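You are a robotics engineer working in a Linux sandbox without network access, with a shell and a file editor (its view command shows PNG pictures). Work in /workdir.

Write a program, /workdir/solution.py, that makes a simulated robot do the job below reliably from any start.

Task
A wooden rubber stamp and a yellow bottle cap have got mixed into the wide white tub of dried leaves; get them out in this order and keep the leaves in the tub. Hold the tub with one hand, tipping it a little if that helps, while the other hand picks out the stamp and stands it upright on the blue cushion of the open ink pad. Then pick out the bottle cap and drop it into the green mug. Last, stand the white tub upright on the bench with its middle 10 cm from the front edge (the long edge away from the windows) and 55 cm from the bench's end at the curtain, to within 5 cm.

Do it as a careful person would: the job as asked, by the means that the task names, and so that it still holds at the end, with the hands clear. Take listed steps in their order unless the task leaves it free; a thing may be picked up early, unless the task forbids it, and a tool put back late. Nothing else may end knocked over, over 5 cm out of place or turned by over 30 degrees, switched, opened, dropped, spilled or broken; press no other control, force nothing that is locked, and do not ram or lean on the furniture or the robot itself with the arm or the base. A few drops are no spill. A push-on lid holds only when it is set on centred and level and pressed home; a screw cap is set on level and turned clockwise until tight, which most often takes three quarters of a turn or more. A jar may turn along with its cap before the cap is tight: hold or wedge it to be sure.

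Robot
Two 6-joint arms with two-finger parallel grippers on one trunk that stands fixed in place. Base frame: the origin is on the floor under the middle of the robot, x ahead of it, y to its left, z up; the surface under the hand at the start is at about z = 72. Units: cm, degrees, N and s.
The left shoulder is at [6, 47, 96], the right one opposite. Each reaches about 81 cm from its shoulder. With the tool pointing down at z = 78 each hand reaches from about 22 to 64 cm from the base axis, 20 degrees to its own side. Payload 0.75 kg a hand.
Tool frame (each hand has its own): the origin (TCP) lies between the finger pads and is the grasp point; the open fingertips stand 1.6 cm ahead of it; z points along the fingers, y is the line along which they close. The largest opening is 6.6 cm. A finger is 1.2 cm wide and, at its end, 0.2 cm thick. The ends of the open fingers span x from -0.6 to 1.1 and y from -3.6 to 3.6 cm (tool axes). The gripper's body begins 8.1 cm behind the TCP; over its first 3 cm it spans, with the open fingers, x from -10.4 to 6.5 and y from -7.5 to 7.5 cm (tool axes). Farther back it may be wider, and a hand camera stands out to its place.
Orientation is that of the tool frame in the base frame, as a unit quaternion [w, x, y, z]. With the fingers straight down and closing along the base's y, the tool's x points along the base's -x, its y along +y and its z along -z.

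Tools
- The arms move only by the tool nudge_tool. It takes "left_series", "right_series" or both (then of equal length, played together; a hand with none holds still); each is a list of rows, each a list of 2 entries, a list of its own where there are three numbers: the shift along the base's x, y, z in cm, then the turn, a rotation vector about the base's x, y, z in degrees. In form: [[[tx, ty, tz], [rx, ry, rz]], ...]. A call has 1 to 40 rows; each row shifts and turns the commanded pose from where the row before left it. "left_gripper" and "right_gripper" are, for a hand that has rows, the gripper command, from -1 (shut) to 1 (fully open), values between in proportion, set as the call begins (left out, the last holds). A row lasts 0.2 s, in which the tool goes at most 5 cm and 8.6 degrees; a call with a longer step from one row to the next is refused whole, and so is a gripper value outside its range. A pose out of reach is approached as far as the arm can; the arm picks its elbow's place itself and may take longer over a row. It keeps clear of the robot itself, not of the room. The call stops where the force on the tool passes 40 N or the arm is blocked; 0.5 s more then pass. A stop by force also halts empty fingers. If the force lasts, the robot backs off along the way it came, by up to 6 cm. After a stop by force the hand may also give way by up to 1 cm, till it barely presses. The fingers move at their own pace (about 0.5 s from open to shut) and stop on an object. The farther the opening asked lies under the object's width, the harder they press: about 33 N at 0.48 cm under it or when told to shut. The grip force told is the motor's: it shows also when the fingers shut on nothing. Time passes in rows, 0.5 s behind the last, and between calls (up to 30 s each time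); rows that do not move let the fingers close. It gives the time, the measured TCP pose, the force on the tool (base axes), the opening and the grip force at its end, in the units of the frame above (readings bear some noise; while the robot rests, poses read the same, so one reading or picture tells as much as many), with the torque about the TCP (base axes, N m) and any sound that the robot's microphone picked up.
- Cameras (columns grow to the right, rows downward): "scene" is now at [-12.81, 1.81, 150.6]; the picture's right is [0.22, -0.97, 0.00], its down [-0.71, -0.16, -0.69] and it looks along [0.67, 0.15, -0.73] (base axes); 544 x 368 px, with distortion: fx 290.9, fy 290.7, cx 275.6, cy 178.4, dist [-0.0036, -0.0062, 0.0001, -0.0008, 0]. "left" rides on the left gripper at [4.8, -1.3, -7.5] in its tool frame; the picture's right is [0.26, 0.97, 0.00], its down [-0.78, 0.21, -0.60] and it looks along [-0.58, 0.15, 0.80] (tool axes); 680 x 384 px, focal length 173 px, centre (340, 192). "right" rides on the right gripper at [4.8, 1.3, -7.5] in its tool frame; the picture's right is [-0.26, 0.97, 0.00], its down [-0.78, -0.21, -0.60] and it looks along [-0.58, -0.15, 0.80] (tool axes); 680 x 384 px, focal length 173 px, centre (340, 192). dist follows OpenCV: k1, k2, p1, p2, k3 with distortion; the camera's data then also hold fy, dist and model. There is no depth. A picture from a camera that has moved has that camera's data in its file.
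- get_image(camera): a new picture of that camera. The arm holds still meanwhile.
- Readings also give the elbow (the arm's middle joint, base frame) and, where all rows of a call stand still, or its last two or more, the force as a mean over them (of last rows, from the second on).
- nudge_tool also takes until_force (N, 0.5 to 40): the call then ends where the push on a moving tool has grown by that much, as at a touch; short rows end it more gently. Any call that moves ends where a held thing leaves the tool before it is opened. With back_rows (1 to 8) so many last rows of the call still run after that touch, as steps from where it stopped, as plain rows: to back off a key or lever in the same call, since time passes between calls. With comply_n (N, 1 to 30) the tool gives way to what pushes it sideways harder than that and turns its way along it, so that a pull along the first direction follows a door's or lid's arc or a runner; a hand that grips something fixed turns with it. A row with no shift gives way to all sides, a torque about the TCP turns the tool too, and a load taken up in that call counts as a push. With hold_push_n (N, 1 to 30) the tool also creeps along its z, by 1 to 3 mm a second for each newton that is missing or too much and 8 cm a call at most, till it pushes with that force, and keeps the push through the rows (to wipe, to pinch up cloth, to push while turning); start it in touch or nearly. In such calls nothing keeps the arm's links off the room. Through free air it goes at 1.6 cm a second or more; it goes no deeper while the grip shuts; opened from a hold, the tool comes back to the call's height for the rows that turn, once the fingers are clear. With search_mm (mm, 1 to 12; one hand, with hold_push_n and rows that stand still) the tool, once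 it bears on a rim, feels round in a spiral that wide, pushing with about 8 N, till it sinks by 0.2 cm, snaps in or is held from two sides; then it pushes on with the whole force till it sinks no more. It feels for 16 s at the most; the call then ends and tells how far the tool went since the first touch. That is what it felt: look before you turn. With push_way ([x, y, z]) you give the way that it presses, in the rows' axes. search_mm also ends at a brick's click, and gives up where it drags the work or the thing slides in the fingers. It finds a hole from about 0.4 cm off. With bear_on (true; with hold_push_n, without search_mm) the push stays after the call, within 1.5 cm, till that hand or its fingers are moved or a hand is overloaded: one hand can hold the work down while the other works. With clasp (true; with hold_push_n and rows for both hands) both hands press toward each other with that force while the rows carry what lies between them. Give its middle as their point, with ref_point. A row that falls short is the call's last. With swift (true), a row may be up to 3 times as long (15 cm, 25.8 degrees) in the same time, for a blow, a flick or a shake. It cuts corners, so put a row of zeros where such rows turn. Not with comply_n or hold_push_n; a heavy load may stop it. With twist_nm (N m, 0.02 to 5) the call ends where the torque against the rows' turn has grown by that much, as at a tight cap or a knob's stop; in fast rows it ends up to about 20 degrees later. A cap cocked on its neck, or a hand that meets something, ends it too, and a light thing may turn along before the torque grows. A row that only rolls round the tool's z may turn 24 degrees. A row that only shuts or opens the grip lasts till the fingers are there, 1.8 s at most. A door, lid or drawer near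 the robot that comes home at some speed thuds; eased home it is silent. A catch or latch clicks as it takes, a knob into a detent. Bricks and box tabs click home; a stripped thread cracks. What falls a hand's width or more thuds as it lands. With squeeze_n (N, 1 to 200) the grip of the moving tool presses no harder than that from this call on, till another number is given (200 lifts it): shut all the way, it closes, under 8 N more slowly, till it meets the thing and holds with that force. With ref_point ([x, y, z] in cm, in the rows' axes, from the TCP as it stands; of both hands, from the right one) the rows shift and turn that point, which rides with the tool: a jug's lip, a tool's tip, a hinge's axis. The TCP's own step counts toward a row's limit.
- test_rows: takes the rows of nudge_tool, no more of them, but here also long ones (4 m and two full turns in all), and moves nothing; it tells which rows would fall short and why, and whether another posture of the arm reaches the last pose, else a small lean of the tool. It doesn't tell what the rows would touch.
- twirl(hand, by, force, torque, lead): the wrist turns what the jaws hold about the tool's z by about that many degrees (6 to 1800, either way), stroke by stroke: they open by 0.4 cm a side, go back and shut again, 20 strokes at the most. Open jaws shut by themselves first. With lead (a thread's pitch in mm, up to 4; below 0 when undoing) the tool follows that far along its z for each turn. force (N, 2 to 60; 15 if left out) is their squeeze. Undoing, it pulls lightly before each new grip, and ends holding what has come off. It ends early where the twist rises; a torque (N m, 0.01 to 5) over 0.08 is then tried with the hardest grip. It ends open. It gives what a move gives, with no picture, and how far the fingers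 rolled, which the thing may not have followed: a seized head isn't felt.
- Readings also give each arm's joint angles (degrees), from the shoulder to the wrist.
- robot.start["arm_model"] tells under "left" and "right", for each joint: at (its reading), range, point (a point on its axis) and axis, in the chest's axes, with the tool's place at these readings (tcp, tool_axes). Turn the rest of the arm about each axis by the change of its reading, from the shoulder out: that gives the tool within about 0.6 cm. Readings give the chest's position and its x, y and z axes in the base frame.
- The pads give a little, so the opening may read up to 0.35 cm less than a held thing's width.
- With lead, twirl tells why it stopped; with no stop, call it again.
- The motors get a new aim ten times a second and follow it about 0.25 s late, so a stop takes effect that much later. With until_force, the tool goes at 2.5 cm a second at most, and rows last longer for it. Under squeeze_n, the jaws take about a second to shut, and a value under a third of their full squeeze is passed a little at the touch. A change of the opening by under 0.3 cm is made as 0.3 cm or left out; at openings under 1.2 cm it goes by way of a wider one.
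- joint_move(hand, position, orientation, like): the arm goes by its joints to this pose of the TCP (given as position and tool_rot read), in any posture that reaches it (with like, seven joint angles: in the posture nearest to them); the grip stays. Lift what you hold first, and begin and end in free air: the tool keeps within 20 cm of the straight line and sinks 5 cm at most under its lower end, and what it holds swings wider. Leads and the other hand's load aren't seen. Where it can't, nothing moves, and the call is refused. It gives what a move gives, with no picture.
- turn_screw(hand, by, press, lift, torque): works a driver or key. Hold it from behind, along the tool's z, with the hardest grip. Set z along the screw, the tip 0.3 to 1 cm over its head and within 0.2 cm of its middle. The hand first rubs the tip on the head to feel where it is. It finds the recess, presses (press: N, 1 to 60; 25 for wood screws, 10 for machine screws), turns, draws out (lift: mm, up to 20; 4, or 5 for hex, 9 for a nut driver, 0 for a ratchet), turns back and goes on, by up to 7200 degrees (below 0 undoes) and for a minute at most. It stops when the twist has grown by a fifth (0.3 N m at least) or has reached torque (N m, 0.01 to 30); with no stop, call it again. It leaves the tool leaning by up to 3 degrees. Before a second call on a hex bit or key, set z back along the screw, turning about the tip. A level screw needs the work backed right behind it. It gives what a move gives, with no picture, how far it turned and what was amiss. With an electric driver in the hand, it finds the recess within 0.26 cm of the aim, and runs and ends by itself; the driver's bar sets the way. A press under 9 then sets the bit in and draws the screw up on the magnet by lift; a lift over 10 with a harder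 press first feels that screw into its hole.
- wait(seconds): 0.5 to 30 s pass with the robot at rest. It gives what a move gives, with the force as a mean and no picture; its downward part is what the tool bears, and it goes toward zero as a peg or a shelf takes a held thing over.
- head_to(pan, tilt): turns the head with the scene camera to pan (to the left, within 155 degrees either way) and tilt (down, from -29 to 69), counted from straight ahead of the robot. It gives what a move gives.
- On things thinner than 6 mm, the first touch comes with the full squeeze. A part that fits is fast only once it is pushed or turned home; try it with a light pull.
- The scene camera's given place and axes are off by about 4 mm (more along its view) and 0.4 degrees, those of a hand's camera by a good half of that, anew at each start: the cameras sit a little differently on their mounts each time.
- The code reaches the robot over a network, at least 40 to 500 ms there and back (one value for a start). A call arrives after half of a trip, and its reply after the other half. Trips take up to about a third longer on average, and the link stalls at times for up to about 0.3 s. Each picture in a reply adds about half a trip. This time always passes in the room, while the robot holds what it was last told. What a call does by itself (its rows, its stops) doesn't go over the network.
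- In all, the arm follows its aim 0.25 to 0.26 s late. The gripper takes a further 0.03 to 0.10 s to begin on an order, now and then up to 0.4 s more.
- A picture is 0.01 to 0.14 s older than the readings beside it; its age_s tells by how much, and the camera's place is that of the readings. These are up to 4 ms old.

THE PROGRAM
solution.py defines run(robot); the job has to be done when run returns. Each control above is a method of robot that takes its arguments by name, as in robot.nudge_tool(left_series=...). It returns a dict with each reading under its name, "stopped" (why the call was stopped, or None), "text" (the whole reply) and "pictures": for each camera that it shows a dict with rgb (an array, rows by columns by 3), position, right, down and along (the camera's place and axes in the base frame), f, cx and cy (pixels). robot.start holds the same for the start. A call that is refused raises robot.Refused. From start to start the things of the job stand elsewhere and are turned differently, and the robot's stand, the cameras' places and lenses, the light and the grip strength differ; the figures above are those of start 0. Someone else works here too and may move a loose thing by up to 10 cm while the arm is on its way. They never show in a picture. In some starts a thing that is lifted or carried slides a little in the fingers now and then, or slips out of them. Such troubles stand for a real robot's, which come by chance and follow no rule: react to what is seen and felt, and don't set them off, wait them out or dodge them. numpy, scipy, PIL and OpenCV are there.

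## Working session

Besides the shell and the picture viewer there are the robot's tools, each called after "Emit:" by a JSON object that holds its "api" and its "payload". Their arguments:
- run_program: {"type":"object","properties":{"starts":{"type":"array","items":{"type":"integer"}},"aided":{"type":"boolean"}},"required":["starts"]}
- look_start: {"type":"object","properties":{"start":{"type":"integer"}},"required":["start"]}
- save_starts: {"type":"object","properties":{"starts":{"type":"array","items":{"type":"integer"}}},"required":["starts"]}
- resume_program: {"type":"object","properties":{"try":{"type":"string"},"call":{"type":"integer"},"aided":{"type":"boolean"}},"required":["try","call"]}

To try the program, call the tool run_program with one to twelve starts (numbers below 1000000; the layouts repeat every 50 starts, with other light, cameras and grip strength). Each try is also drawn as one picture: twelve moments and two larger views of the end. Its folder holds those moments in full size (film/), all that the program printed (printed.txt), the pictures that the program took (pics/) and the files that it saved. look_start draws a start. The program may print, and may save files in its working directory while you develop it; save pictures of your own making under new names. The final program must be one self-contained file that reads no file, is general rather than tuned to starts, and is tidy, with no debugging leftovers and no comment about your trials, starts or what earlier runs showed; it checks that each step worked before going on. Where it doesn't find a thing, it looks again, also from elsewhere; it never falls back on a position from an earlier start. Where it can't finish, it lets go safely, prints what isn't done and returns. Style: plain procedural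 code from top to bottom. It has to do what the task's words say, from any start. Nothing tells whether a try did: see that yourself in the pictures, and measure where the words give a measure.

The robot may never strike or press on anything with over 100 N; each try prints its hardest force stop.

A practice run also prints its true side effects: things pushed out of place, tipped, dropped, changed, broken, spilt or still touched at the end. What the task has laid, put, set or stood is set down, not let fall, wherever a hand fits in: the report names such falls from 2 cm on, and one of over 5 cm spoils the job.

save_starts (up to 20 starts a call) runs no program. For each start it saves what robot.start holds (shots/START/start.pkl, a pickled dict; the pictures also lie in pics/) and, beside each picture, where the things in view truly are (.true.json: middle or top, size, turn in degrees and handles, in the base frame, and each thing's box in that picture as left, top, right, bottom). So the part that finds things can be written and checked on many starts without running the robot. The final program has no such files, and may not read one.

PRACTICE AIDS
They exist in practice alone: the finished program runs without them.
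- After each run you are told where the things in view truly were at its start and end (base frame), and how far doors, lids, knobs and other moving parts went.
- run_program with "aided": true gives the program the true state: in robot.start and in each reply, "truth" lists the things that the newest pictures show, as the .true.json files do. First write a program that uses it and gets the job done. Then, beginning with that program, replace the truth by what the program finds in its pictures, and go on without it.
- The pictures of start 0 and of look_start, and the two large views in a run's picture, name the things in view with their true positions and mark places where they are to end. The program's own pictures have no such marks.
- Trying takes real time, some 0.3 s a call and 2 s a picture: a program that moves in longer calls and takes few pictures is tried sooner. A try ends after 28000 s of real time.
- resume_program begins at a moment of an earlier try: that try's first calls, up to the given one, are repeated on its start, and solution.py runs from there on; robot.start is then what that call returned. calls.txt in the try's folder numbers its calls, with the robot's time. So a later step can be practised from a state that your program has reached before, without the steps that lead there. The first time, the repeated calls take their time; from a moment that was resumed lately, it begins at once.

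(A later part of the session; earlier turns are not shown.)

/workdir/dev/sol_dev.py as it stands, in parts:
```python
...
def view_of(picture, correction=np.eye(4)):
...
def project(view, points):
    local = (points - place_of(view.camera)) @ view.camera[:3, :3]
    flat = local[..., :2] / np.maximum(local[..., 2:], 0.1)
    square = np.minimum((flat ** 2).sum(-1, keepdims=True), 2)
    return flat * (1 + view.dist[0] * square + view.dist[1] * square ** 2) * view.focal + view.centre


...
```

Emit:
{"api": "resume_program", "payload": {"try": "028_start23", "call": 317, "aided": true}}

```text
start 23: the program ran to its end; ended at 609 s after 24 calls; force stops 0; side effects: leaf tub is still touched; something was spilt; picture: runs/031_start23/film.png
truly, at the start (base frame, cm): leaf tub middle [49.6, -3.9, 74.8], turned -90.0 degrees; rubber stamp middle [50.6, -3.7, 76.3], turned -89.0 degrees; pad top [42.9, 23.1, 73.4], turned -106.0 degrees; mug middle [40.1, -26.9, 76.7], turned -127.0 degrees; packing bench top [63.5, -16.0, 72.0], turned -90.0 degrees; ink pad middle [46.4, 22.1, 72.8], turned -106.0 degrees; unsealed tea bag middle [64.9, 16.3, 72.5], its own corners [[67.1, 20.3, 72.6], [61.7, 19.6, 72.6], [62.7, 12.6, 72.5], [68.1, 13.4, 72.5]], 100% lying open; crimping iron jaw middle [65.1, 0.7, 73.5], turned to 16.0 degrees (shut 16.0, open 0.0)
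truly, at the end (base frame, cm): leaf tub middle [38.4, 0.8, 75.8], turned 78.0 degrees; rubber stamp middle [43.0, 22.5, 77.3], turned -100.0 degrees; pad top [42.9, 23.1, 73.4], turned -106.0 degrees; lid middle [38.4, 0.6, 74.1], turned -154.0 degrees; mug middle [40.1, -26.9, 76.7], turned -127.0 degrees; packing bench top [63.5, -16.0, 72.0], turned -90.0 degrees; dried leaf middle [62.4, 7.6, 72.4], turned 45.0 degrees; ink pad middle [46.4, 22.1, 72.8], turned -106.0 degrees; dried leaf middle [63.6, 8.8, 72.4], turned 8.0 degrees; crimping iron jaw middle [65.1, 0.7, 73.5], turned to 16.0 degrees (shut 16.0, open 0.0); mini crimping iron middle [68.2, -1.2, 73.5], turned 93.0 degrees; unsealed tea bag middle [64.9, 16.3, 72.5], its own corners [[67.1, 20.3, 72.6], [61.7, 19.6, 72.6], [62.7, 12.6, 72.5], [68.1, 13.4, 72.5]], 100% lying open; pocket scale middle [76.4, -1.7, 73.2], turned -96.0 degrees; scale lid middle [75.8, -7.7, 73.9], turned to 180.0 degrees (shut 0.0, open 180.0); plastic plate middle [81.5, 16.0, 73.4], turned -90.0 degrees; plastic spoon middle [81.9, 12.5, 73.0], turned 71.0 degrees
truly, parts that move: crimping iron jaw turns from 16 (shut) to 0 (open) degrees: 16 at the start, 16 to 16 on the way, 16 at the end; scale lid turns from 0 (shut) to 180 (open) degrees: 180 at the start, 180 to 180 on the way, 180 at the end
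6 550.5 [43.17, 3.17, 78.39] 0.56 8.0 [2.2, -2.2, -5.2] [([38.3, 0.8, 75.3], 6)] stir 23.2
6 562.2 [43.21, 3.11, 78.57] 0.56 7.7 [2.2, -1.9, -3.5] [([38.3, 0.8, 75.5], 6)] stir 14.6
12 573.9 [43.22, 3.1, 78.66] 0.53 12.9 [1.1, -2.6, -3.1] [([38.3, 0.8, 75.6], 6)] stir 14.8
20 585.6 [43.28, 3.07, 78.79] 0.53 19.3 [1.6, -1.5, -2.9] [([38.4, 0.7, 75.7], 6)] stir 16.5
200 597.2 [43.29, 3.1, 78.83] 0.49 33.3 [0.5, 0.3, -2.4] [([38.4, 0.8, 75.7], 6)] stir 16.1
200 609.1 [43.3, 3.09, 78.92] 0.49 33.0 [0.1, -0.7, -2.1] [([38.4, 0.8, 75.8], 6)] stir 13.9
```

View /workdir/runs/031_start23/sheet.png

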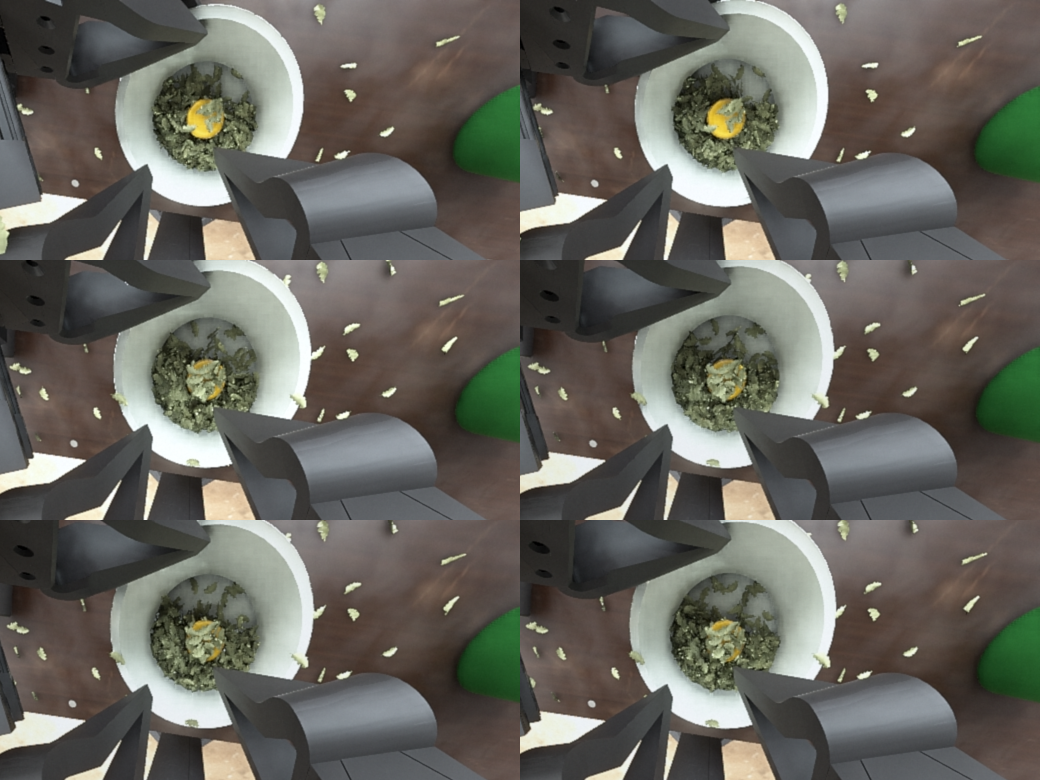

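```bash
cd /workdir && cat > dev/leaves.py <<'EOF'
import sys,re,pickle,glob; sys.path.insert(0,'/workdir/dev')
import numpy as np, cv2
from sol_dev import *
def specks(p,front):
    v=view_of(p); im=v.rgb.astype(np.float32)
    g=im[...,1]
    top=g-cv2.medianBlur(v.rgb[...,1],7).astype(np.float32)
    ring=cv2.dilate(cv2.medianBlur(v.rgb.max(2),5),np.ones((7,7),np.uint8)).astype(np.float32)
    top=cv2.GaussianBlur(top,(0,0),0.7)
    q=np.int32(project(v,np.array([[front+1,-40,72],[front+27,-40,72],[front+27,42,72],[front+1,42,72]],float)))
    m=np.zeros(g.shape,np.uint8); cv2.fillConvexPoly(m,q,1)
    base=np.median(v.rgb.max(2)[m>0])
    med=cv2.medianBlur(v.rgb,7).astype(int)
    dark=cv2.dilate((med[...,0]-med[...,1]<2).astype(np.uint8),np.ones((7,7),np.uint8))
    ok=(m>0)&(ring<base+45)&(dark==0)&(top>11)&(top>=cv2.dilate(top,np.ones((3,3),np.uint8)))
    return ok.sum()
for run in sorted(sum([glob.glob('/workdir/runs/%s_*'%a) for a in sys.argv[1:]],[])):
    try: d=pickle.load(open(run+'/log.pkl','rb'))
    except Exception: continue
    L=open(run+'/log.txt').read().split('\n')
    front=[float(l.split()[2]) for l in L if ' front ' in l and 'None' not in l][0]
    sc=[p for p in d['pictures'] if np.asarray(p['rgb']).shape[1]==544]
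    ev=[];last=None;lastz=0
    for l in L:
        w=l.split()
        if len(w)<2: continue
        if w[1]=='survey' and w[0]!=last: last=w[0]; ev.append('S')
        if w[1]=='pinch': ev.append('p%+.0f'%float(w[3]))
        if w[1]=='width': ev.append('C')
        if w[1]=='tipping': ev.append('stamp')
        if w[1]=='RESULT' and w[2]=='cap': ev.append('cap')
        if w[1]=='SABOTAGE': ev.append('X')
    out=[];k=0
    for e in ev:
        if e=='S':
            out.append('[%d]'%specks(sc[k],front) if k<len(sc) else '[?]'); k+=1
        else: out.append(e)
    print(run.split('/')[-1],' '.join(out))
EOF
python dev/leaves.py 022 023 028
```

```text
Traceback (most recent call last):
  File "/workdir/dev/leaves.py", line 21, in <module>
    front=[float(l.split()[2]) for l in L if ' front ' in l and 'None' not in l][0]
          ~~~~~~~~~~~~~~~~~~~~~~~~~~~~~~~~~~~~~~~~~~~~~~~~~~~~~~~~~~~~~~~~~~~~~~^^^
IndexError: list index out of range
```

```bash
cd /workdir && sed -i "s/    front=\[float/    if len(L)<30: continue\n    front=[float/" dev/leaves.py && python dev/leaves.py 022 023 028
```

```text
022_start11 [0] [0] p-45 stamp [2] p+1 C [4] [4] p-48 [4] p-1 C [5] [4] p-55 cap [4] [5] [6] [4] p-0 C [5] [4] [6] [6] [4]
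022_start12 [1] [1] p-1 C [1] [2] p-45 stamp [1] p+4 C [1] [1] [1] [1] p-55 cap [1] [1] p-0 C [1] [1]
022_start13 [0] [0] p-42 stamp [1] p+2 C [1] [1] p-52 cap [1] [1] p+0 C [2] [3]
022_start14 [0] [0] p-35 stamp [1] p+0 C [3] [3] p-51 cap [3] [3] p+0 C [1] [1]
022_start15 [7] [9] p+2 C [13] [14] p-44 stamp [9] p+1 C [6] [6] p+44 [6] p-56 [7] [6] p-49 cap [6] [6] p-0 C [7] [7]
022_start16 [1] [1] p-0 C [3] [3] p+45 stamp [4] p+8 C [2] [2] p-0 C [2] [2] p-0 C [2] [2] p-55 cap [2] [2] p-0 C [3] [3]
022_start17 [0] [0] p-37 stamp [5] p+0 C [5] [5] p-58 [5] p-0 C [5] [5] p-48 cap [5] [5] p+0 C [5] [5]
023_start10 [0] [0] p-0 C [0] [0] p-51 stamp [0] p-0 C [0] [0] p+38 [2] p-52 cap [2] [1] p+0 C [0] [0]
023_start11 [0] [0] p-45 stamp [6] p-0 C [6] [6] p-53 [5] cap [6] [5] p+0 C [7] [7]
023_start12 [1] [1] p-38 stamp [4] p+2 C [4] [4] p-2 C [2] [2] p-55 cap [4] [3] p+0 C [3] [3]
023_start18 [0] [0] p-47 stamp [0] p+0 C [0] [1] p+0 C [0] [1] p-49 cap [1] [1] p-0 C [2] [3]
023_start19 [2] [2] p-2 C [4] [4] p+41 stamp [2] p+0 C [3] [2] p-56 [3] p+2 C [3] [3] p-52 cap [3] [2] p+0 C [2] [2]
023_start20 [2] [1] p+0 C [4] [6] p-30 stamp [2] p+1 C [6] [5] p-55 [5] p+11 C [5] [4] p-0 C [5] [5] p+6 C [7] cap [6] [5] p-0 C [4] [6]
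028_start21 [3] [4] p-0 C [6] [7] p-36 stamp X [13] [12] p+50 stamp [18] [6] [7] [16] [16] [16]
028_start22 [0] [0] p-40 stamp X [2] [2] p-38 stamp [2] p+0 C [3] [3] p-55 X [3] cap [3] [3] p-0 C [3] [3]
028_start23 [2] [3] p+1 [3] p+0 C [4] [4] p-41 X [5] [6] p-31 stamp [3] p+13 C [5] [5] p-0 C [6] [7] p-54 X [7] [7] p+0 C [7] [7] p-44 cap [26] [28] p-0 C [19] [19]
028_start24 [1] [1] p-38 stamp X [5]
028_start25 [0] [1] p+41 stamp X [1] [1] p-45 stamp
```

```bash
cd /workdir && wc -l src/*.py && cat build.py && cat src/10_geometry.py src/70_debug.py
```

```text
  169 src/10_geometry.py
  265 src/20_vision.py
  353 src/30_planning.py
  124 src/40_motion.py
  284 src/50_looking.py
  305 src/60_task.py
   52 src/70_debug.py
 1552 total
import glob,sys,re
src=''.join(open(f).read() for f in sorted(glob.glob('/workdir/src/[0-9]*.py')))
open('/workdir/dev/sol_dev.py','w').write(src)
final='--final' in sys.argv
if final:
    src=re.sub(r'(?ms)^#D\{.*?^#D\}\n','',src)
    src=''.join(l for l in src.splitlines(True) if not l.rstrip().endswith('#D'))
if '--lib' not in sys.argv: open('/workdir/solution.py','w').write(src.rstrip()+'\n')
print('lines',src.count('\n'))

import symtable,builtins,ast
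top=symtable.symtable(src,'s','exec'); defined={s.get_name() for s in top.get_symbols() if s.is_assigned() or s.is_imported() or s.is_namespace()}|set(dir(builtins))
used=set()
def walk(t):
    for s in t.get_symbols():
        if s.is_referenced() and (s.is_global() or t is top):
            used.add(s.get_name())
            if s.get_name() not in defined: print('UNDEFINED',s.get_name(),'in',t.get_name())
    for c in t.get_children(): walk(c)
walk(top)
print('unused:',sorted(defined-used-set(dir(builtins))-{'run'}))
if final: print('long lines',[i+1 for i,l in enumerate(src.splitlines()) if len(l)>110])
"""Get a rubber stamp and a bottle cap out of a tub of leaves, then stand the tub at its place.

Lengths are in cm and angles in degrees. A pose is a 4 x 4 matrix in the base frame, and most
geometry functions take whole arrays of poses. `job` holds the robot, its last readings and what
has been seen of the things so far.
"""
from types import SimpleNamespace

import cv2
import numpy as np
from scipy.optimize import least_squares
from scipy.spatial.transform import Rotation

# The robot. Joints: waist, shoulder, elbow, forearm roll, wrist pitch, wrist roll.
HANDS = ('left', 'right')
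OTHER = {'left': 'right', 'right': 'left'}
SIDE = {'left': 1, 'right': -1}
SHOULDER = {'left': (6, 47, 96), 'right': (6, -47, 96)}
UPPER_ARM, FOREARM, WRIST_TO_TCP = 30.59, 30.0, 19.97
JOINT_FRICTION = np.array([0.2, 1.3, 0.55, 0.2, 0.2, 0.2])   # how far a joint trails its aim
JOINT_DOUBT = np.array([0.7, 1.2, 1.5, 2.0, 2.5, 2.0])        # how far its reading may be off
FULL_OPENING, TIP = 6.6, 1.6
PLATFORM_FRONT, PLATFORM_TOP = 18.0, 83.3

# The things. Heights are counted from the bench top.
BENCH = 72.0
GOAL_FROM_FRONT, GOAL_FROM_END = 10.0, 55.0
TUB_RADIUS, TUB_HEIGHT, TUB_WALL, TUB_SLOPE, TUB_FLOOR = 5.9, 5.6, 0.5, 12.5, 0.4
MUG_RADIUS, MUG_HEIGHT = 3.9, 9.5
CUSHION_SIZE, CUSHION_HEIGHT = (10.15, 6.35), 1.4
KNOB_RADIUS, KNOB_HEIGHT = 1.6, 6.2
CAP_RADIUS, CAP_HEIGHT = 1.6, 1.3


class Unfinished(Exception):
    """A step could not be done, although it was tried again."""


# ---------------------------------------------------------------------------------- geometry

def over(x):
    return np.maximum(x, 0)


def norm(v):
    return np.sqrt((np.asarray(v) ** 2).sum(-1))


def wrap(angle, period=360):
    return (angle + period / 2) % period - period / 2


def azimuth(v):
    return np.degrees(np.arctan2(v[..., 1], v[..., 0]))


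def shift(x, y, z):
    x, y, z = np.broadcast_arrays(x, y, z)
    pose = np.tile(np.eye(4), x.shape + (1, 1))
    pose[..., :3, 3] = np.stack([x, y, z], -1)
    return pose


def turn(axis, angle):
    angle = np.radians(angle)
    i, j = {'x': (1, 2), 'y': (2, 0), 'z': (0, 1)}[axis]
    pose = np.tile(np.eye(4), np.shape(angle) + (1, 1))
    pose[..., i, i] = pose[..., j, j] = np.cos(angle)
    pose[..., j, i] = np.sin(angle)
    pose[..., i, j] = -np.sin(angle)
    return pose


def twist(x, y, z):
    return turn('z', z) @ turn('y', y) @ turn('x', x)


def place_of(pose):
    return pose[..., :3, 3]


def at(point):
    return shift(*np.moveaxis(np.asarray(point, float), -1, 0))


def yaw_of(pose):
    return azimuth(pose[..., :3, 0])


def tilt_of(pose):
    return np.degrees(np.arccos(np.clip(pose[..., 2, 2], -1, 1)))


def apply(pose, points):
    return points @ np.swapaxes(pose[..., :3, :3], -1, -2) + pose[..., None, :3, 3]


def inverse(pose):
    return np.linalg.inv(pose)


def rotation_between(a, b):
    """The rotation vector, about the base's axes, that turns pose a into pose b."""
    turned = b[..., :3, :3] @ np.swapaxes(a[..., :3, :3], -1, -2)
    return Rotation.from_matrix(turned).as_rotvec(degrees=True)


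def blend(a, b, shares):
    """Poses on the straight way from a to b."""
    poses = at(place_of(a) + np.outer(shares, place_of(b) - place_of(a)))
    turns = Rotation.from_rotvec(np.outer(shares, rotation_between(a, b)), degrees=True)
    poses[:, :3, :3] = turns.as_matrix() @ a[:3, :3]
    return poses


def pointing(heading, tilt, roll=0):
    """A tool tilted from straight down toward a heading; unrolled, its camera is underneath."""
    return turn('z', heading) @ turn('y', 180 - tilt) @ turn('z', roll)


def tool_pose(hand, joints):
    q = np.moveaxis(joints, -1, 0)
    return (at(SHOULDER[hand]) @ turn('z', q[0]) @ turn('y', q[1]) @ shift(0, 0, UPPER_ARM)
            @ turn('y', q[2]) @ shift(0, 0, FOREARM)
            @ turn('z', q[3]) @ turn('y', q[4]) @ turn('z', q[5]) @ shift(0, 0, WRIST_TO_TCP))


def wrist_of(hand, pose):
    """The wrist's place as seen from the shoulder."""
    return place_of(pose) - WRIST_TO_TCP * pose[..., :3, 2] - SHOULDER[hand]


def joints_for(hand, pose):
    wrist = wrist_of(hand, pose)
    reach = np.clip(norm(wrist), 5, UPPER_ARM + FOREARM - 0.01)
    line = np.degrees(np.arccos(wrist[..., 2] / norm(wrist)))
    excess = UPPER_ARM ** 2 - FOREARM ** 2
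    above = np.degrees(np.arccos((reach ** 2 + excess) / (2 * UPPER_ARM * reach)))
    below = np.degrees(np.arccos((reach ** 2 - excess) / (2 * FOREARM * reach)))
    rest = turn('y', -line - below) @ turn('z', -azimuth(wrist)) @ pose
    return np.stack([azimuth(wrist), line - above, above + below, azimuth(rest[..., :3, 2]),
                     tilt_of(rest), 180 - azimuth(rest[..., 2, :3]) % 360], -1)


def minimise(cost, low, high, samples=1200, rounds=14):
    """Random search in a box that closes in on its best finds; gives the best and its cost."""
    rng = np.random.default_rng(0)
    low, high = np.array(low, float), np.array(high, float)
    tried = rng.uniform(low, high, (samples, len(low)))
    costs = cost(*tried.T)
    for k in range(rounds):
        best = np.argsort(costs)[:max(6, int(samples / 20 * 0.78 ** k))]
        noise = rng.normal(size=(samples // 6, len(low))) * (high - low) * 0.1 * 0.78 ** k
        fresh = np.clip(tried[rng.choice(best, len(noise))] + noise, low, high)
        tried, costs = np.vstack([tried[best], fresh]), np.r_[costs[best], cost(*fresh.T)]
    return tried[costs.argmin()], costs.min()


def circle(radius, z=0.0, count=16):
    angles = np.linspace(0, 2 * np.pi, count, endpoint=False)
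    return np.column_stack([radius * np.cos(angles), radius * np.sin(angles), np.full(count, z)])


def box_edges(low, high, spacing=100):
    """Points along the edges of a box."""
    lines = [np.linspace(a, b, int(np.ceil((b - a) / spacing)) + 1) for a, b in zip(low, high)]
    grid = np.stack(np.meshgrid(*lines), -1).reshape(-1, 3)
    return grid[((grid == low) | (grid == high)).sum(1) >= 2]

#D{
import pickle
def fmt(a):
    if isinstance(a, (np.ndarray, list, tuple)):
        return '[' + ' '.join(fmt(v) for v in a) + ']'
    if isinstance(a, (float, np.floating)):
        return '%.2f' % a if abs(a) < 10 else '%.1f' % a
    if isinstance(a, SimpleNamespace):
        return ' '.join(k + '=' + fmt(v) for k, v in vars(a).items())
    return str(a)
LINES = []
def note(job, *a, level=1):
    LINES.append('%5.1f ' % job.state['time_s'] + ' '.join(fmt(v) for v in a))
def draw(job, view, sets, label, hull=False):
    again = job.drawn and job.drawn[-1][0] == len(job.pictures)
    im = job.drawn.pop()[1] if again else view.rgb.copy()
    for pts in sets:
        u = np.int32(np.clip(project(view, pts), -999, 1999) * 16)
        if hull:
            cv2.polylines(im, [cv2.convexHull(u)], True, (0, 255, 255), 1, cv2.LINE_AA, 4)
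        else:
            for p in u: cv2.circle(im, (int(p[0]), int(p[1])), 12, (255, 0, 0), -1, cv2.LINE_AA, 4)
    cv2.putText(im, '%d %s' % (len(job.pictures) - 1, label), (4, 355 if again else 378 if len(im) > 370 else 364), 0, 0.7, (255, 255, 0), 2)
    job.drawn.append((len(job.pictures), im))
def see_only(job, cam):
    draw(job, take_view(job, cam), [], cam)
def track(job, hand, rows):
    P = job.commanded[hand].copy()
    for t, r in rows:
        P[:3, 3] += t
        P[:3, :3] = Rotation.from_rotvec(r, degrees=True).as_matrix() @ P[:3, :3]
    job.commanded[hand] = read_pose(job, hand) if job.state['stopped'] else P
SABOTAGE = True
def setup_debug(job):
    job.rng = np.random.default_rng(int(abs(job.state['left_position'][0] * 1000 + job.state['right_position'][2] * 77000)))
    job.drop_at = {'left': job.rng.uniform(3, 75), 'right': job.rng.uniform(3, 22)} if SABOTAGE else {}
def sabotage(job, hand, rows):
    if hand not in job.drop_at or not len(job.load[hand]): return False
    n = int(job.drop_at[hand]); job.drop_at[hand] -= len(rows)
    if n >= len(rows): return False
    del job.drop_at[hand]
    job.robot.nudge_tool(**{hand + '_series': rows[:max(n, 1)]})
    job.state = job.robot.nudge_tool(**{hand + '_series': [[[0, 0, 0], [0, 0, 0]]] * 3, hand + '_gripper': 0.4})
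    set_fingers(job, hand, 0)
    note(job, 'SABOTAGE', hand, place_of(pose_now(job, hand)))
    job.lag[hand] = np.zeros(6)
    return True
def dump(job):
    open('log.txt', 'w').write('\n'.join(LINES) + '\n')
    pickle.dump(dict(pictures=job.pictures, drawn=job.drawn, moves=job.moves), open('log.pkl', 'wb'))
    print('time', job.state['time_s'], 'pictures', len(job.pictures))
#D}
```

```bash
cd /workdir && cat src/20_vision.py
```

```text
# ------------------------------------------------------------------------------------ vision

def ring_outline(radius):
    return circle(radius, count=72), circle(1, count=72)


def rectangle_outline(length, width):
    along = np.linspace(-0.44, 0.44, 18)
    points, normals = [], []
    for sign in (1, -1):
        points += [(a * length, sign * width / 2, 0) for a in along]
        points += [(sign * length / 2, a * width, 0) for a in along]
        normals += [(0, sign, 0)] * len(along) + [(sign, 0, 0)] * len(along)
    return np.array(points), np.array(normals, float)


def ramp(x, zero, one):
    return np.clip((x - zero) / (one - zero), 0, 1)


def colour_map(rgb, colour):
    """How much each pixel has of a colour, from 0 to 1."""
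    r, g, b = np.moveaxis(rgb.astype(np.float32), -1, 0)
    if colour == 'white':
        return np.minimum(np.minimum(r, g), b) / 255
    if colour == 'blue':
        return over(b - np.maximum(1.1 * r, g)) / 150
    if colour == 'green':
        return ramp((g - np.maximum(r, b)) / (g + 20), 0.08, 0.22)
    hue, strength = 60 * (g - b) / np.maximum(r - b, 1), (r - b) / (r + 25)
    if colour == 'yellow':
        return ramp(hue, 35, 41) * ramp(hue, 64, 58) * ramp(strength, 0.32, 0.44) * ramp(r, 50, 80)
    if colour == 'shaded yellow':
        return ramp(hue, 28, 34) * ramp(hue, 56, 50) * ramp(strength, 0.3, 0.42)
    return ramp(hue, 8, 15) * ramp(hue, 42, 36) * ramp(strength, 0.14, 0.25) * ramp(r, 55, 85)


# Things that are found by a level outline: its colour, its shape and its height.
OUTLINES = {'tub': ('white', ring_outline(TUB_RADIUS), TUB_HEIGHT),
            'mug': ('white', ring_outline(MUG_RADIUS), MUG_HEIGHT),
            'pad': ('blue', rectangle_outline(*CUSHION_SIZE), CUSHION_HEIGHT)}

# Things that are found by their silhouette, as convex parts. The stamp's origin is the middle of
# its knob, with x along the block. Of the cap only the top counts, since leaves hide the rest.
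# The mug's origin is the middle of its rim, with x toward the handle.
STAMP_PARTS = [box_edges((-3, -1.3, -5), (3, 1.3, -4.2)),
               np.vstack([circle(0.65, -4.2), circle(0.65, -2.6)]),
               np.vstack([circle(0.65, -2.6)] + [circle(np.sqrt(KNOB_RADIUS ** 2 - z * z), z)
                                                 for z in (-0.6, 0, 0.6, 1.1, 1.5)])]
CAP_PARTS = [np.vstack([circle(CAP_RADIUS - 0.05, CAP_HEIGHT / 2 - z) for z in (0, 0.15)])]
SOLIDS = {'stamp': ('wood', STAMP_PARTS), 'cap': ('yellow', CAP_PARTS)}
MUG_BODY = np.vstack([circle(MUG_RADIUS + 0.5, z) for z in (-MUG_HEIGHT, 0)])
MUG_HANDLE = np.array([(4.4 + 2.9 * np.cos(a), 0, 2.8 * np.sin(a) - 4.2)
                       for a in np.linspace(-1.4, 1.4, 15)])


def view_of(picture, correction=np.eye(4)):
    camera = at(picture['position'])
    camera[:3, :3] = np.column_stack([picture['right'], picture['down'], picture['along']])
    return SimpleNamespace(rgb=np.asarray(picture['rgb']), camera=correction @ camera,
                           focal=np.array([picture['f'], picture.get('fy', picture['f'])]),
                           centre=np.array([picture['cx'], picture['cy']]),
                           dist=picture.get('dist', (0, 0)), fingers=[], found=None, moved=np.inf)


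def project(view, points):
    local = (points - place_of(view.camera)) @ view.camera[:3, :3]
    flat = local[..., :2] / np.maximum(local[..., 2:], 0.1)
    square = np.minimum((flat ** 2).sum(-1, keepdims=True), 2)
    return flat * (1 + view.dist[0] * square + view.dist[1] * square ** 2) * view.focal + view.centre


def sample(image, pixels, outside=np.nan):
    """The image's values between its pixels."""
    flat = pixels.reshape(-1, 2).astype(np.float32)
    grid = np.resize(flat, (len(flat) // 1000 + 1, 1000, 2))
    values = cv2.remap(image, grid, None, cv2.INTER_LINEAR, borderValue=outside)
    return values.ravel()[:len(flat)].reshape(pixels.shape[:-1])


def search_outline(view, image, outline, around, span, heights, yaws):
    """The level poses near a point at which an outline has the best contrast, the best first."""
    points, normals = outline[0][::2], outline[1][::2]
    xs, ys = (np.arange(-s, s + 0.01, 0.3) for s in np.broadcast_to(span, 2))
    grid = np.stack(np.meshgrid(xs, ys, heights), -1).reshape(-1, 3) + around
    best, best_yaw = np.zeros(len(grid)), np.zeros(len(grid))
    for yaw in yaws:
        inner, outer = (sample(image, project(view, grid[:, None] + apply(turn('z', yaw), ring)))
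                        for ring in (points - 0.25 * normals, points + 0.55 * normals))
        score = np.sqrt(np.clip(np.nan_to_num(inner - outer), 0, 0.4)).mean(1)
        best_yaw[score > best] = yaw
        best = np.maximum(best, score)
    found = []
    for _ in range(3):
        k = best.argmax()
        found.append(at(grid[k]) @ turn('z', best_yaw[k]))
        best[norm(grid[:, :2] - grid[k, :2]) < 1.5] = 0
    return found


def refine_outline(view, image, outline, pose, doubt):
    """Fit an outline to the edges near it; gives its pose and the share of it that was seen.

    `doubt` tells how far its height and its tilt may be off.
    """
    points, normals = outline
    scale = view.focal[0] / norm(place_of(pose) - place_of(view.camera))
    change, doubts = np.zeros(6), np.array([5, 5, doubt[0], doubt[1], doubt[1], 20])

    def moved(change):
        return at(place_of(pose) + change[:3]) @ twist(*change[3:]) @ turn('z', yaw_of(pose))

    for reach in (0.6, 0.35, 0.2):
        pixels = project(view, apply(moved(change), points))
        along = project(view, apply(moved(change), points + 0.1 * normals @ turn('z', 90)[:3, :3]))
        across = (along - pixels)[:, ::-1] * (1, -1) / (norm(along - pixels)[:, None] + 1e-9)
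        across *= np.sign(((pixels - pixels.mean(0)) * across).sum())
        steps = np.linspace(-1, 1, 41) * max(reach * scale, 1.5)
        probes = pixels[:, None] + steps[:, None] * across[:, None]
        drop = np.nan_to_num(sample(image, probes - 0.8 * across[:, None])
                             - sample(image, probes + 0.8 * across[:, None]))
        best = drop.argmax(1)
        good = (drop.max(1) > 0.06) & (best > 0) & (best < len(steps) - 1)
        edges = probes[np.arange(len(points)), best]

        def misses(change):
            off = ((project(view, apply(moved(change), points)) - edges) * across).sum(1)
            return np.r_[off[good] / 0.4, change / doubts]

        fit = least_squares(misses, change, bounds=(-2 * doubts, 2 * doubts), loss='cauchy', max_nfev=30)
        change = fit.x
    return moved(change), (abs(fit.fun[:-6]) < 2).sum() / len(points)


def silhouette(view, parts):
    """The mask of convex parts whose corners are given as pixels."""
    mask = np.zeros(view.image.shape, np.uint8)
    for corners in parts:
        cv2.fillConvexPoly(mask, cv2.convexHull(np.int32(np.clip(corners, -999, 999) * 16)), 1, shift=4)
    return mask


def close_up(view, target, radius, colour):
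    """A colour map as a camera in the same place would show it, looking straight at a target.

    What lies outside the picture or behind the hand's own fingers is left open, as NaN.
    """
    eye = place_of(view.camera)
    line = target - eye
    camera = at(eye) @ turn('z', azimuth(line)) @ turn('y', np.degrees(np.arccos(line[2] / norm(line))))
    size = int(14 * radius)
    focal = size / 2 * norm(line) / radius
    pixels = np.stack(np.meshgrid(np.arange(size), np.arange(size)), -1) - size / 2
    rays = apply(camera, np.dstack([pixels, np.full((size, size), focal)]).reshape(-1, 3))
    image = sample(colour_map(view.rgb, colour), project(view, rays)).reshape(size, size)
    near = SimpleNamespace(image=image, camera=camera, focal=focal, centre=size / 2, dist=(0, 0))
    hidden = silhouette(near, [project(near, apply(view.camera, finger)) for finger in view.fingers])
    image[(hidden > 0) & (image < 0.4)] = np.nan
    return near


def fit_solid(views, name, pose_for, spans, samples=900, prior=0):
    """Fit the stamp's or the cap's silhouette; `pose_for` takes values within plus or minus `spans`.

    Gives the pose, the share of the silhouette that has the thing's colour, and a score.
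    """
    colour, parts = SOLIDS[name]
    spans = np.array(spans, float)
    middle = apply(pose_for(*0 * spans), np.vstack(parts)).mean(0)
    close_ups = [close_up(view, middle, spans[0] + 6, colour) for view in views]
    rewards = [np.nan_to_num(1.6 * near.image - 0.6) for near in close_ups]

    def masks(near, poses):
        corners = zip(*[project(near, apply(poses, part)) for part in parts])
        return (silhouette(near, each) for each in corners)

    def cost(*values):
        values = np.array(values)
        poses = pose_for(*values * spans[:, None])
        scores = [[cv2.sumElems(reward * mask)[0] for mask in masks(near, poses)]
                  for near, reward in zip(close_ups, rewards)]
        return prior * (values ** 2).sum(0) - np.sum(scores, 0)

    best, price = minimise(cost, -np.ones(len(spans)), np.ones(len(spans)), samples)
    pose = pose_for(*best * spans)
    inside = np.concatenate([near.image[next(masks(near, pose[None])) > 0] for near in close_ups])
    known = np.isfinite(inside).sum()
    share = np.nansum(inside) / max(known, len(inside) / 2, 1)
    return SimpleNamespace(pose=pose, share=share, score=-price)


def top_view(view, image, xs, ys, z):
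    """An image laid onto a level plane: rows along x, columns along y."""
    grid = np.stack(np.meshgrid(xs, ys, [z], indexing='ij'), -1)[:, :, 0]
    return sample(image, project(view, grid))


def patches(view, colour, around, span, size, count=1):
    """The spots on a level plane near a point that have the most of a colour, each with how much."""
    xs, ys = (c + np.arange(-s, s, 0.25) for c, s in zip(around, np.broadcast_to(span, 2)))
    image = np.nan_to_num(top_view(view, colour_map(view.rgb, colour), xs, ys, around[2]))
    image = cv2.GaussianBlur(image, (0, 0), size / 0.25, borderType=cv2.BORDER_CONSTANT)
    found = []
    for _ in range(count):
        i, j = np.unravel_index(image.argmax(), image.shape)
        found.append((np.array([xs[i], ys[j], around[2]]), image[i, j]))
        image[np.hypot(xs[:, None] - xs[i], ys - ys[j]) < 6] = 0
    return found


def find_outline(view, name, around, span, by_hand):
    """The pose of the tub's rim, the mug's rim or the cushion near a point, and how sure that is.

    Sure is the share of the outline that was seen, less a little where it lies away from the point.
    """
    colour, outline, height = OUTLINES[name]
    around = middle = np.r_[around[:2], BENCH + height]
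    if name == 'pad' and np.max(span) > 4:
        middle, span = patches(view, 'blue', around, span, 2.5)[0][0], 4
    if name == 'mug' and np.max(span) > 6:
        spot, amount = patches(view, 'green', around - (0, 0, 6), np.add(span, 3), 2.5)[0]
        if amount < 0.1:
            return at(around), 0
        middle, span = spot + (0, 0, 6), 6
    image = colour_map(view.rgb, colour)
    starts = search_outline(view, image, outline, middle, span, (-1, 0, 1) if by_hand else (0,),
                            np.arange(0, 180, 10) if name == 'pad' else (0,))
    doubt = (0.05, 0.3) if not by_hand else (0.6, 2) if name == 'pad' else (2, 4)
    fits = [refine_outline(view, image, outline, pose, doubt) for pose in starts]
    return max([(pose, share - 0.07 * min(norm(place_of(pose) - around), 2.5)) for pose, share in fits],
               key=lambda fit: fit[1])


def with_lid(view, pad):
    """The cushion's pose, turned so that the edges of the pad's open lid lie on its +y side."""
    points, normals = rectangle_outline(11, 7.2)
    free = normals[:, 1] >= 0
    probes = (points + (0, 7.2, -0.8))[free] + np.linspace(-0.9, 0.9, 7)[:, None, None] * normals[free]
    image = colour_map(view.rgb, 'white')
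    return max([pad, pad @ turn('z', 180)], key=lambda pose: np.percentile(np.nan_to_num(
        np.ptp(sample(image, project(view, apply(pose, probes))), axis=0)), 35))


def with_handle(view, mug):
    """The mug's pose, turned so that the green beside its body lies on its +x side."""
    green = close_up(view, place_of(mug) - (0, 0, 4), 10, 'green')
    body = silhouette(green, [project(green, apply(mug, MUG_BODY))])
    beside = cv2.GaussianBlur(np.nan_to_num(green.image) * (1 - body), (0, 0), 2)
    poses = mug @ turn('z', np.arange(0, 360, 6))
    return poses[np.nansum(sample(beside, project(green, apply(poses, MUG_HANDLE))), 1).argmax()]


def first_step(profiles, places):
    """Where profiles that run from the dark bench outward turn bright, and how many agree on it."""
    inside = np.stack([profiles[:, k:k - 14] for k in range(6)]).max(0)
    outside = np.stack([profiles[:, k:k - 14] for k in range(8, 14)]).min(0)
    edges = (outside > 1.45 * inside + 15) & (outside > 90)
    found = places[7 + edges.argmax(1)][edges.any(1)]
    if not len(found):
        return None, 0
    agree = abs(found[:, None] - found) < 0.8
    group = agree[agree.sum(1).argmax()]
    return np.median(found[group]), group.sum()
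```

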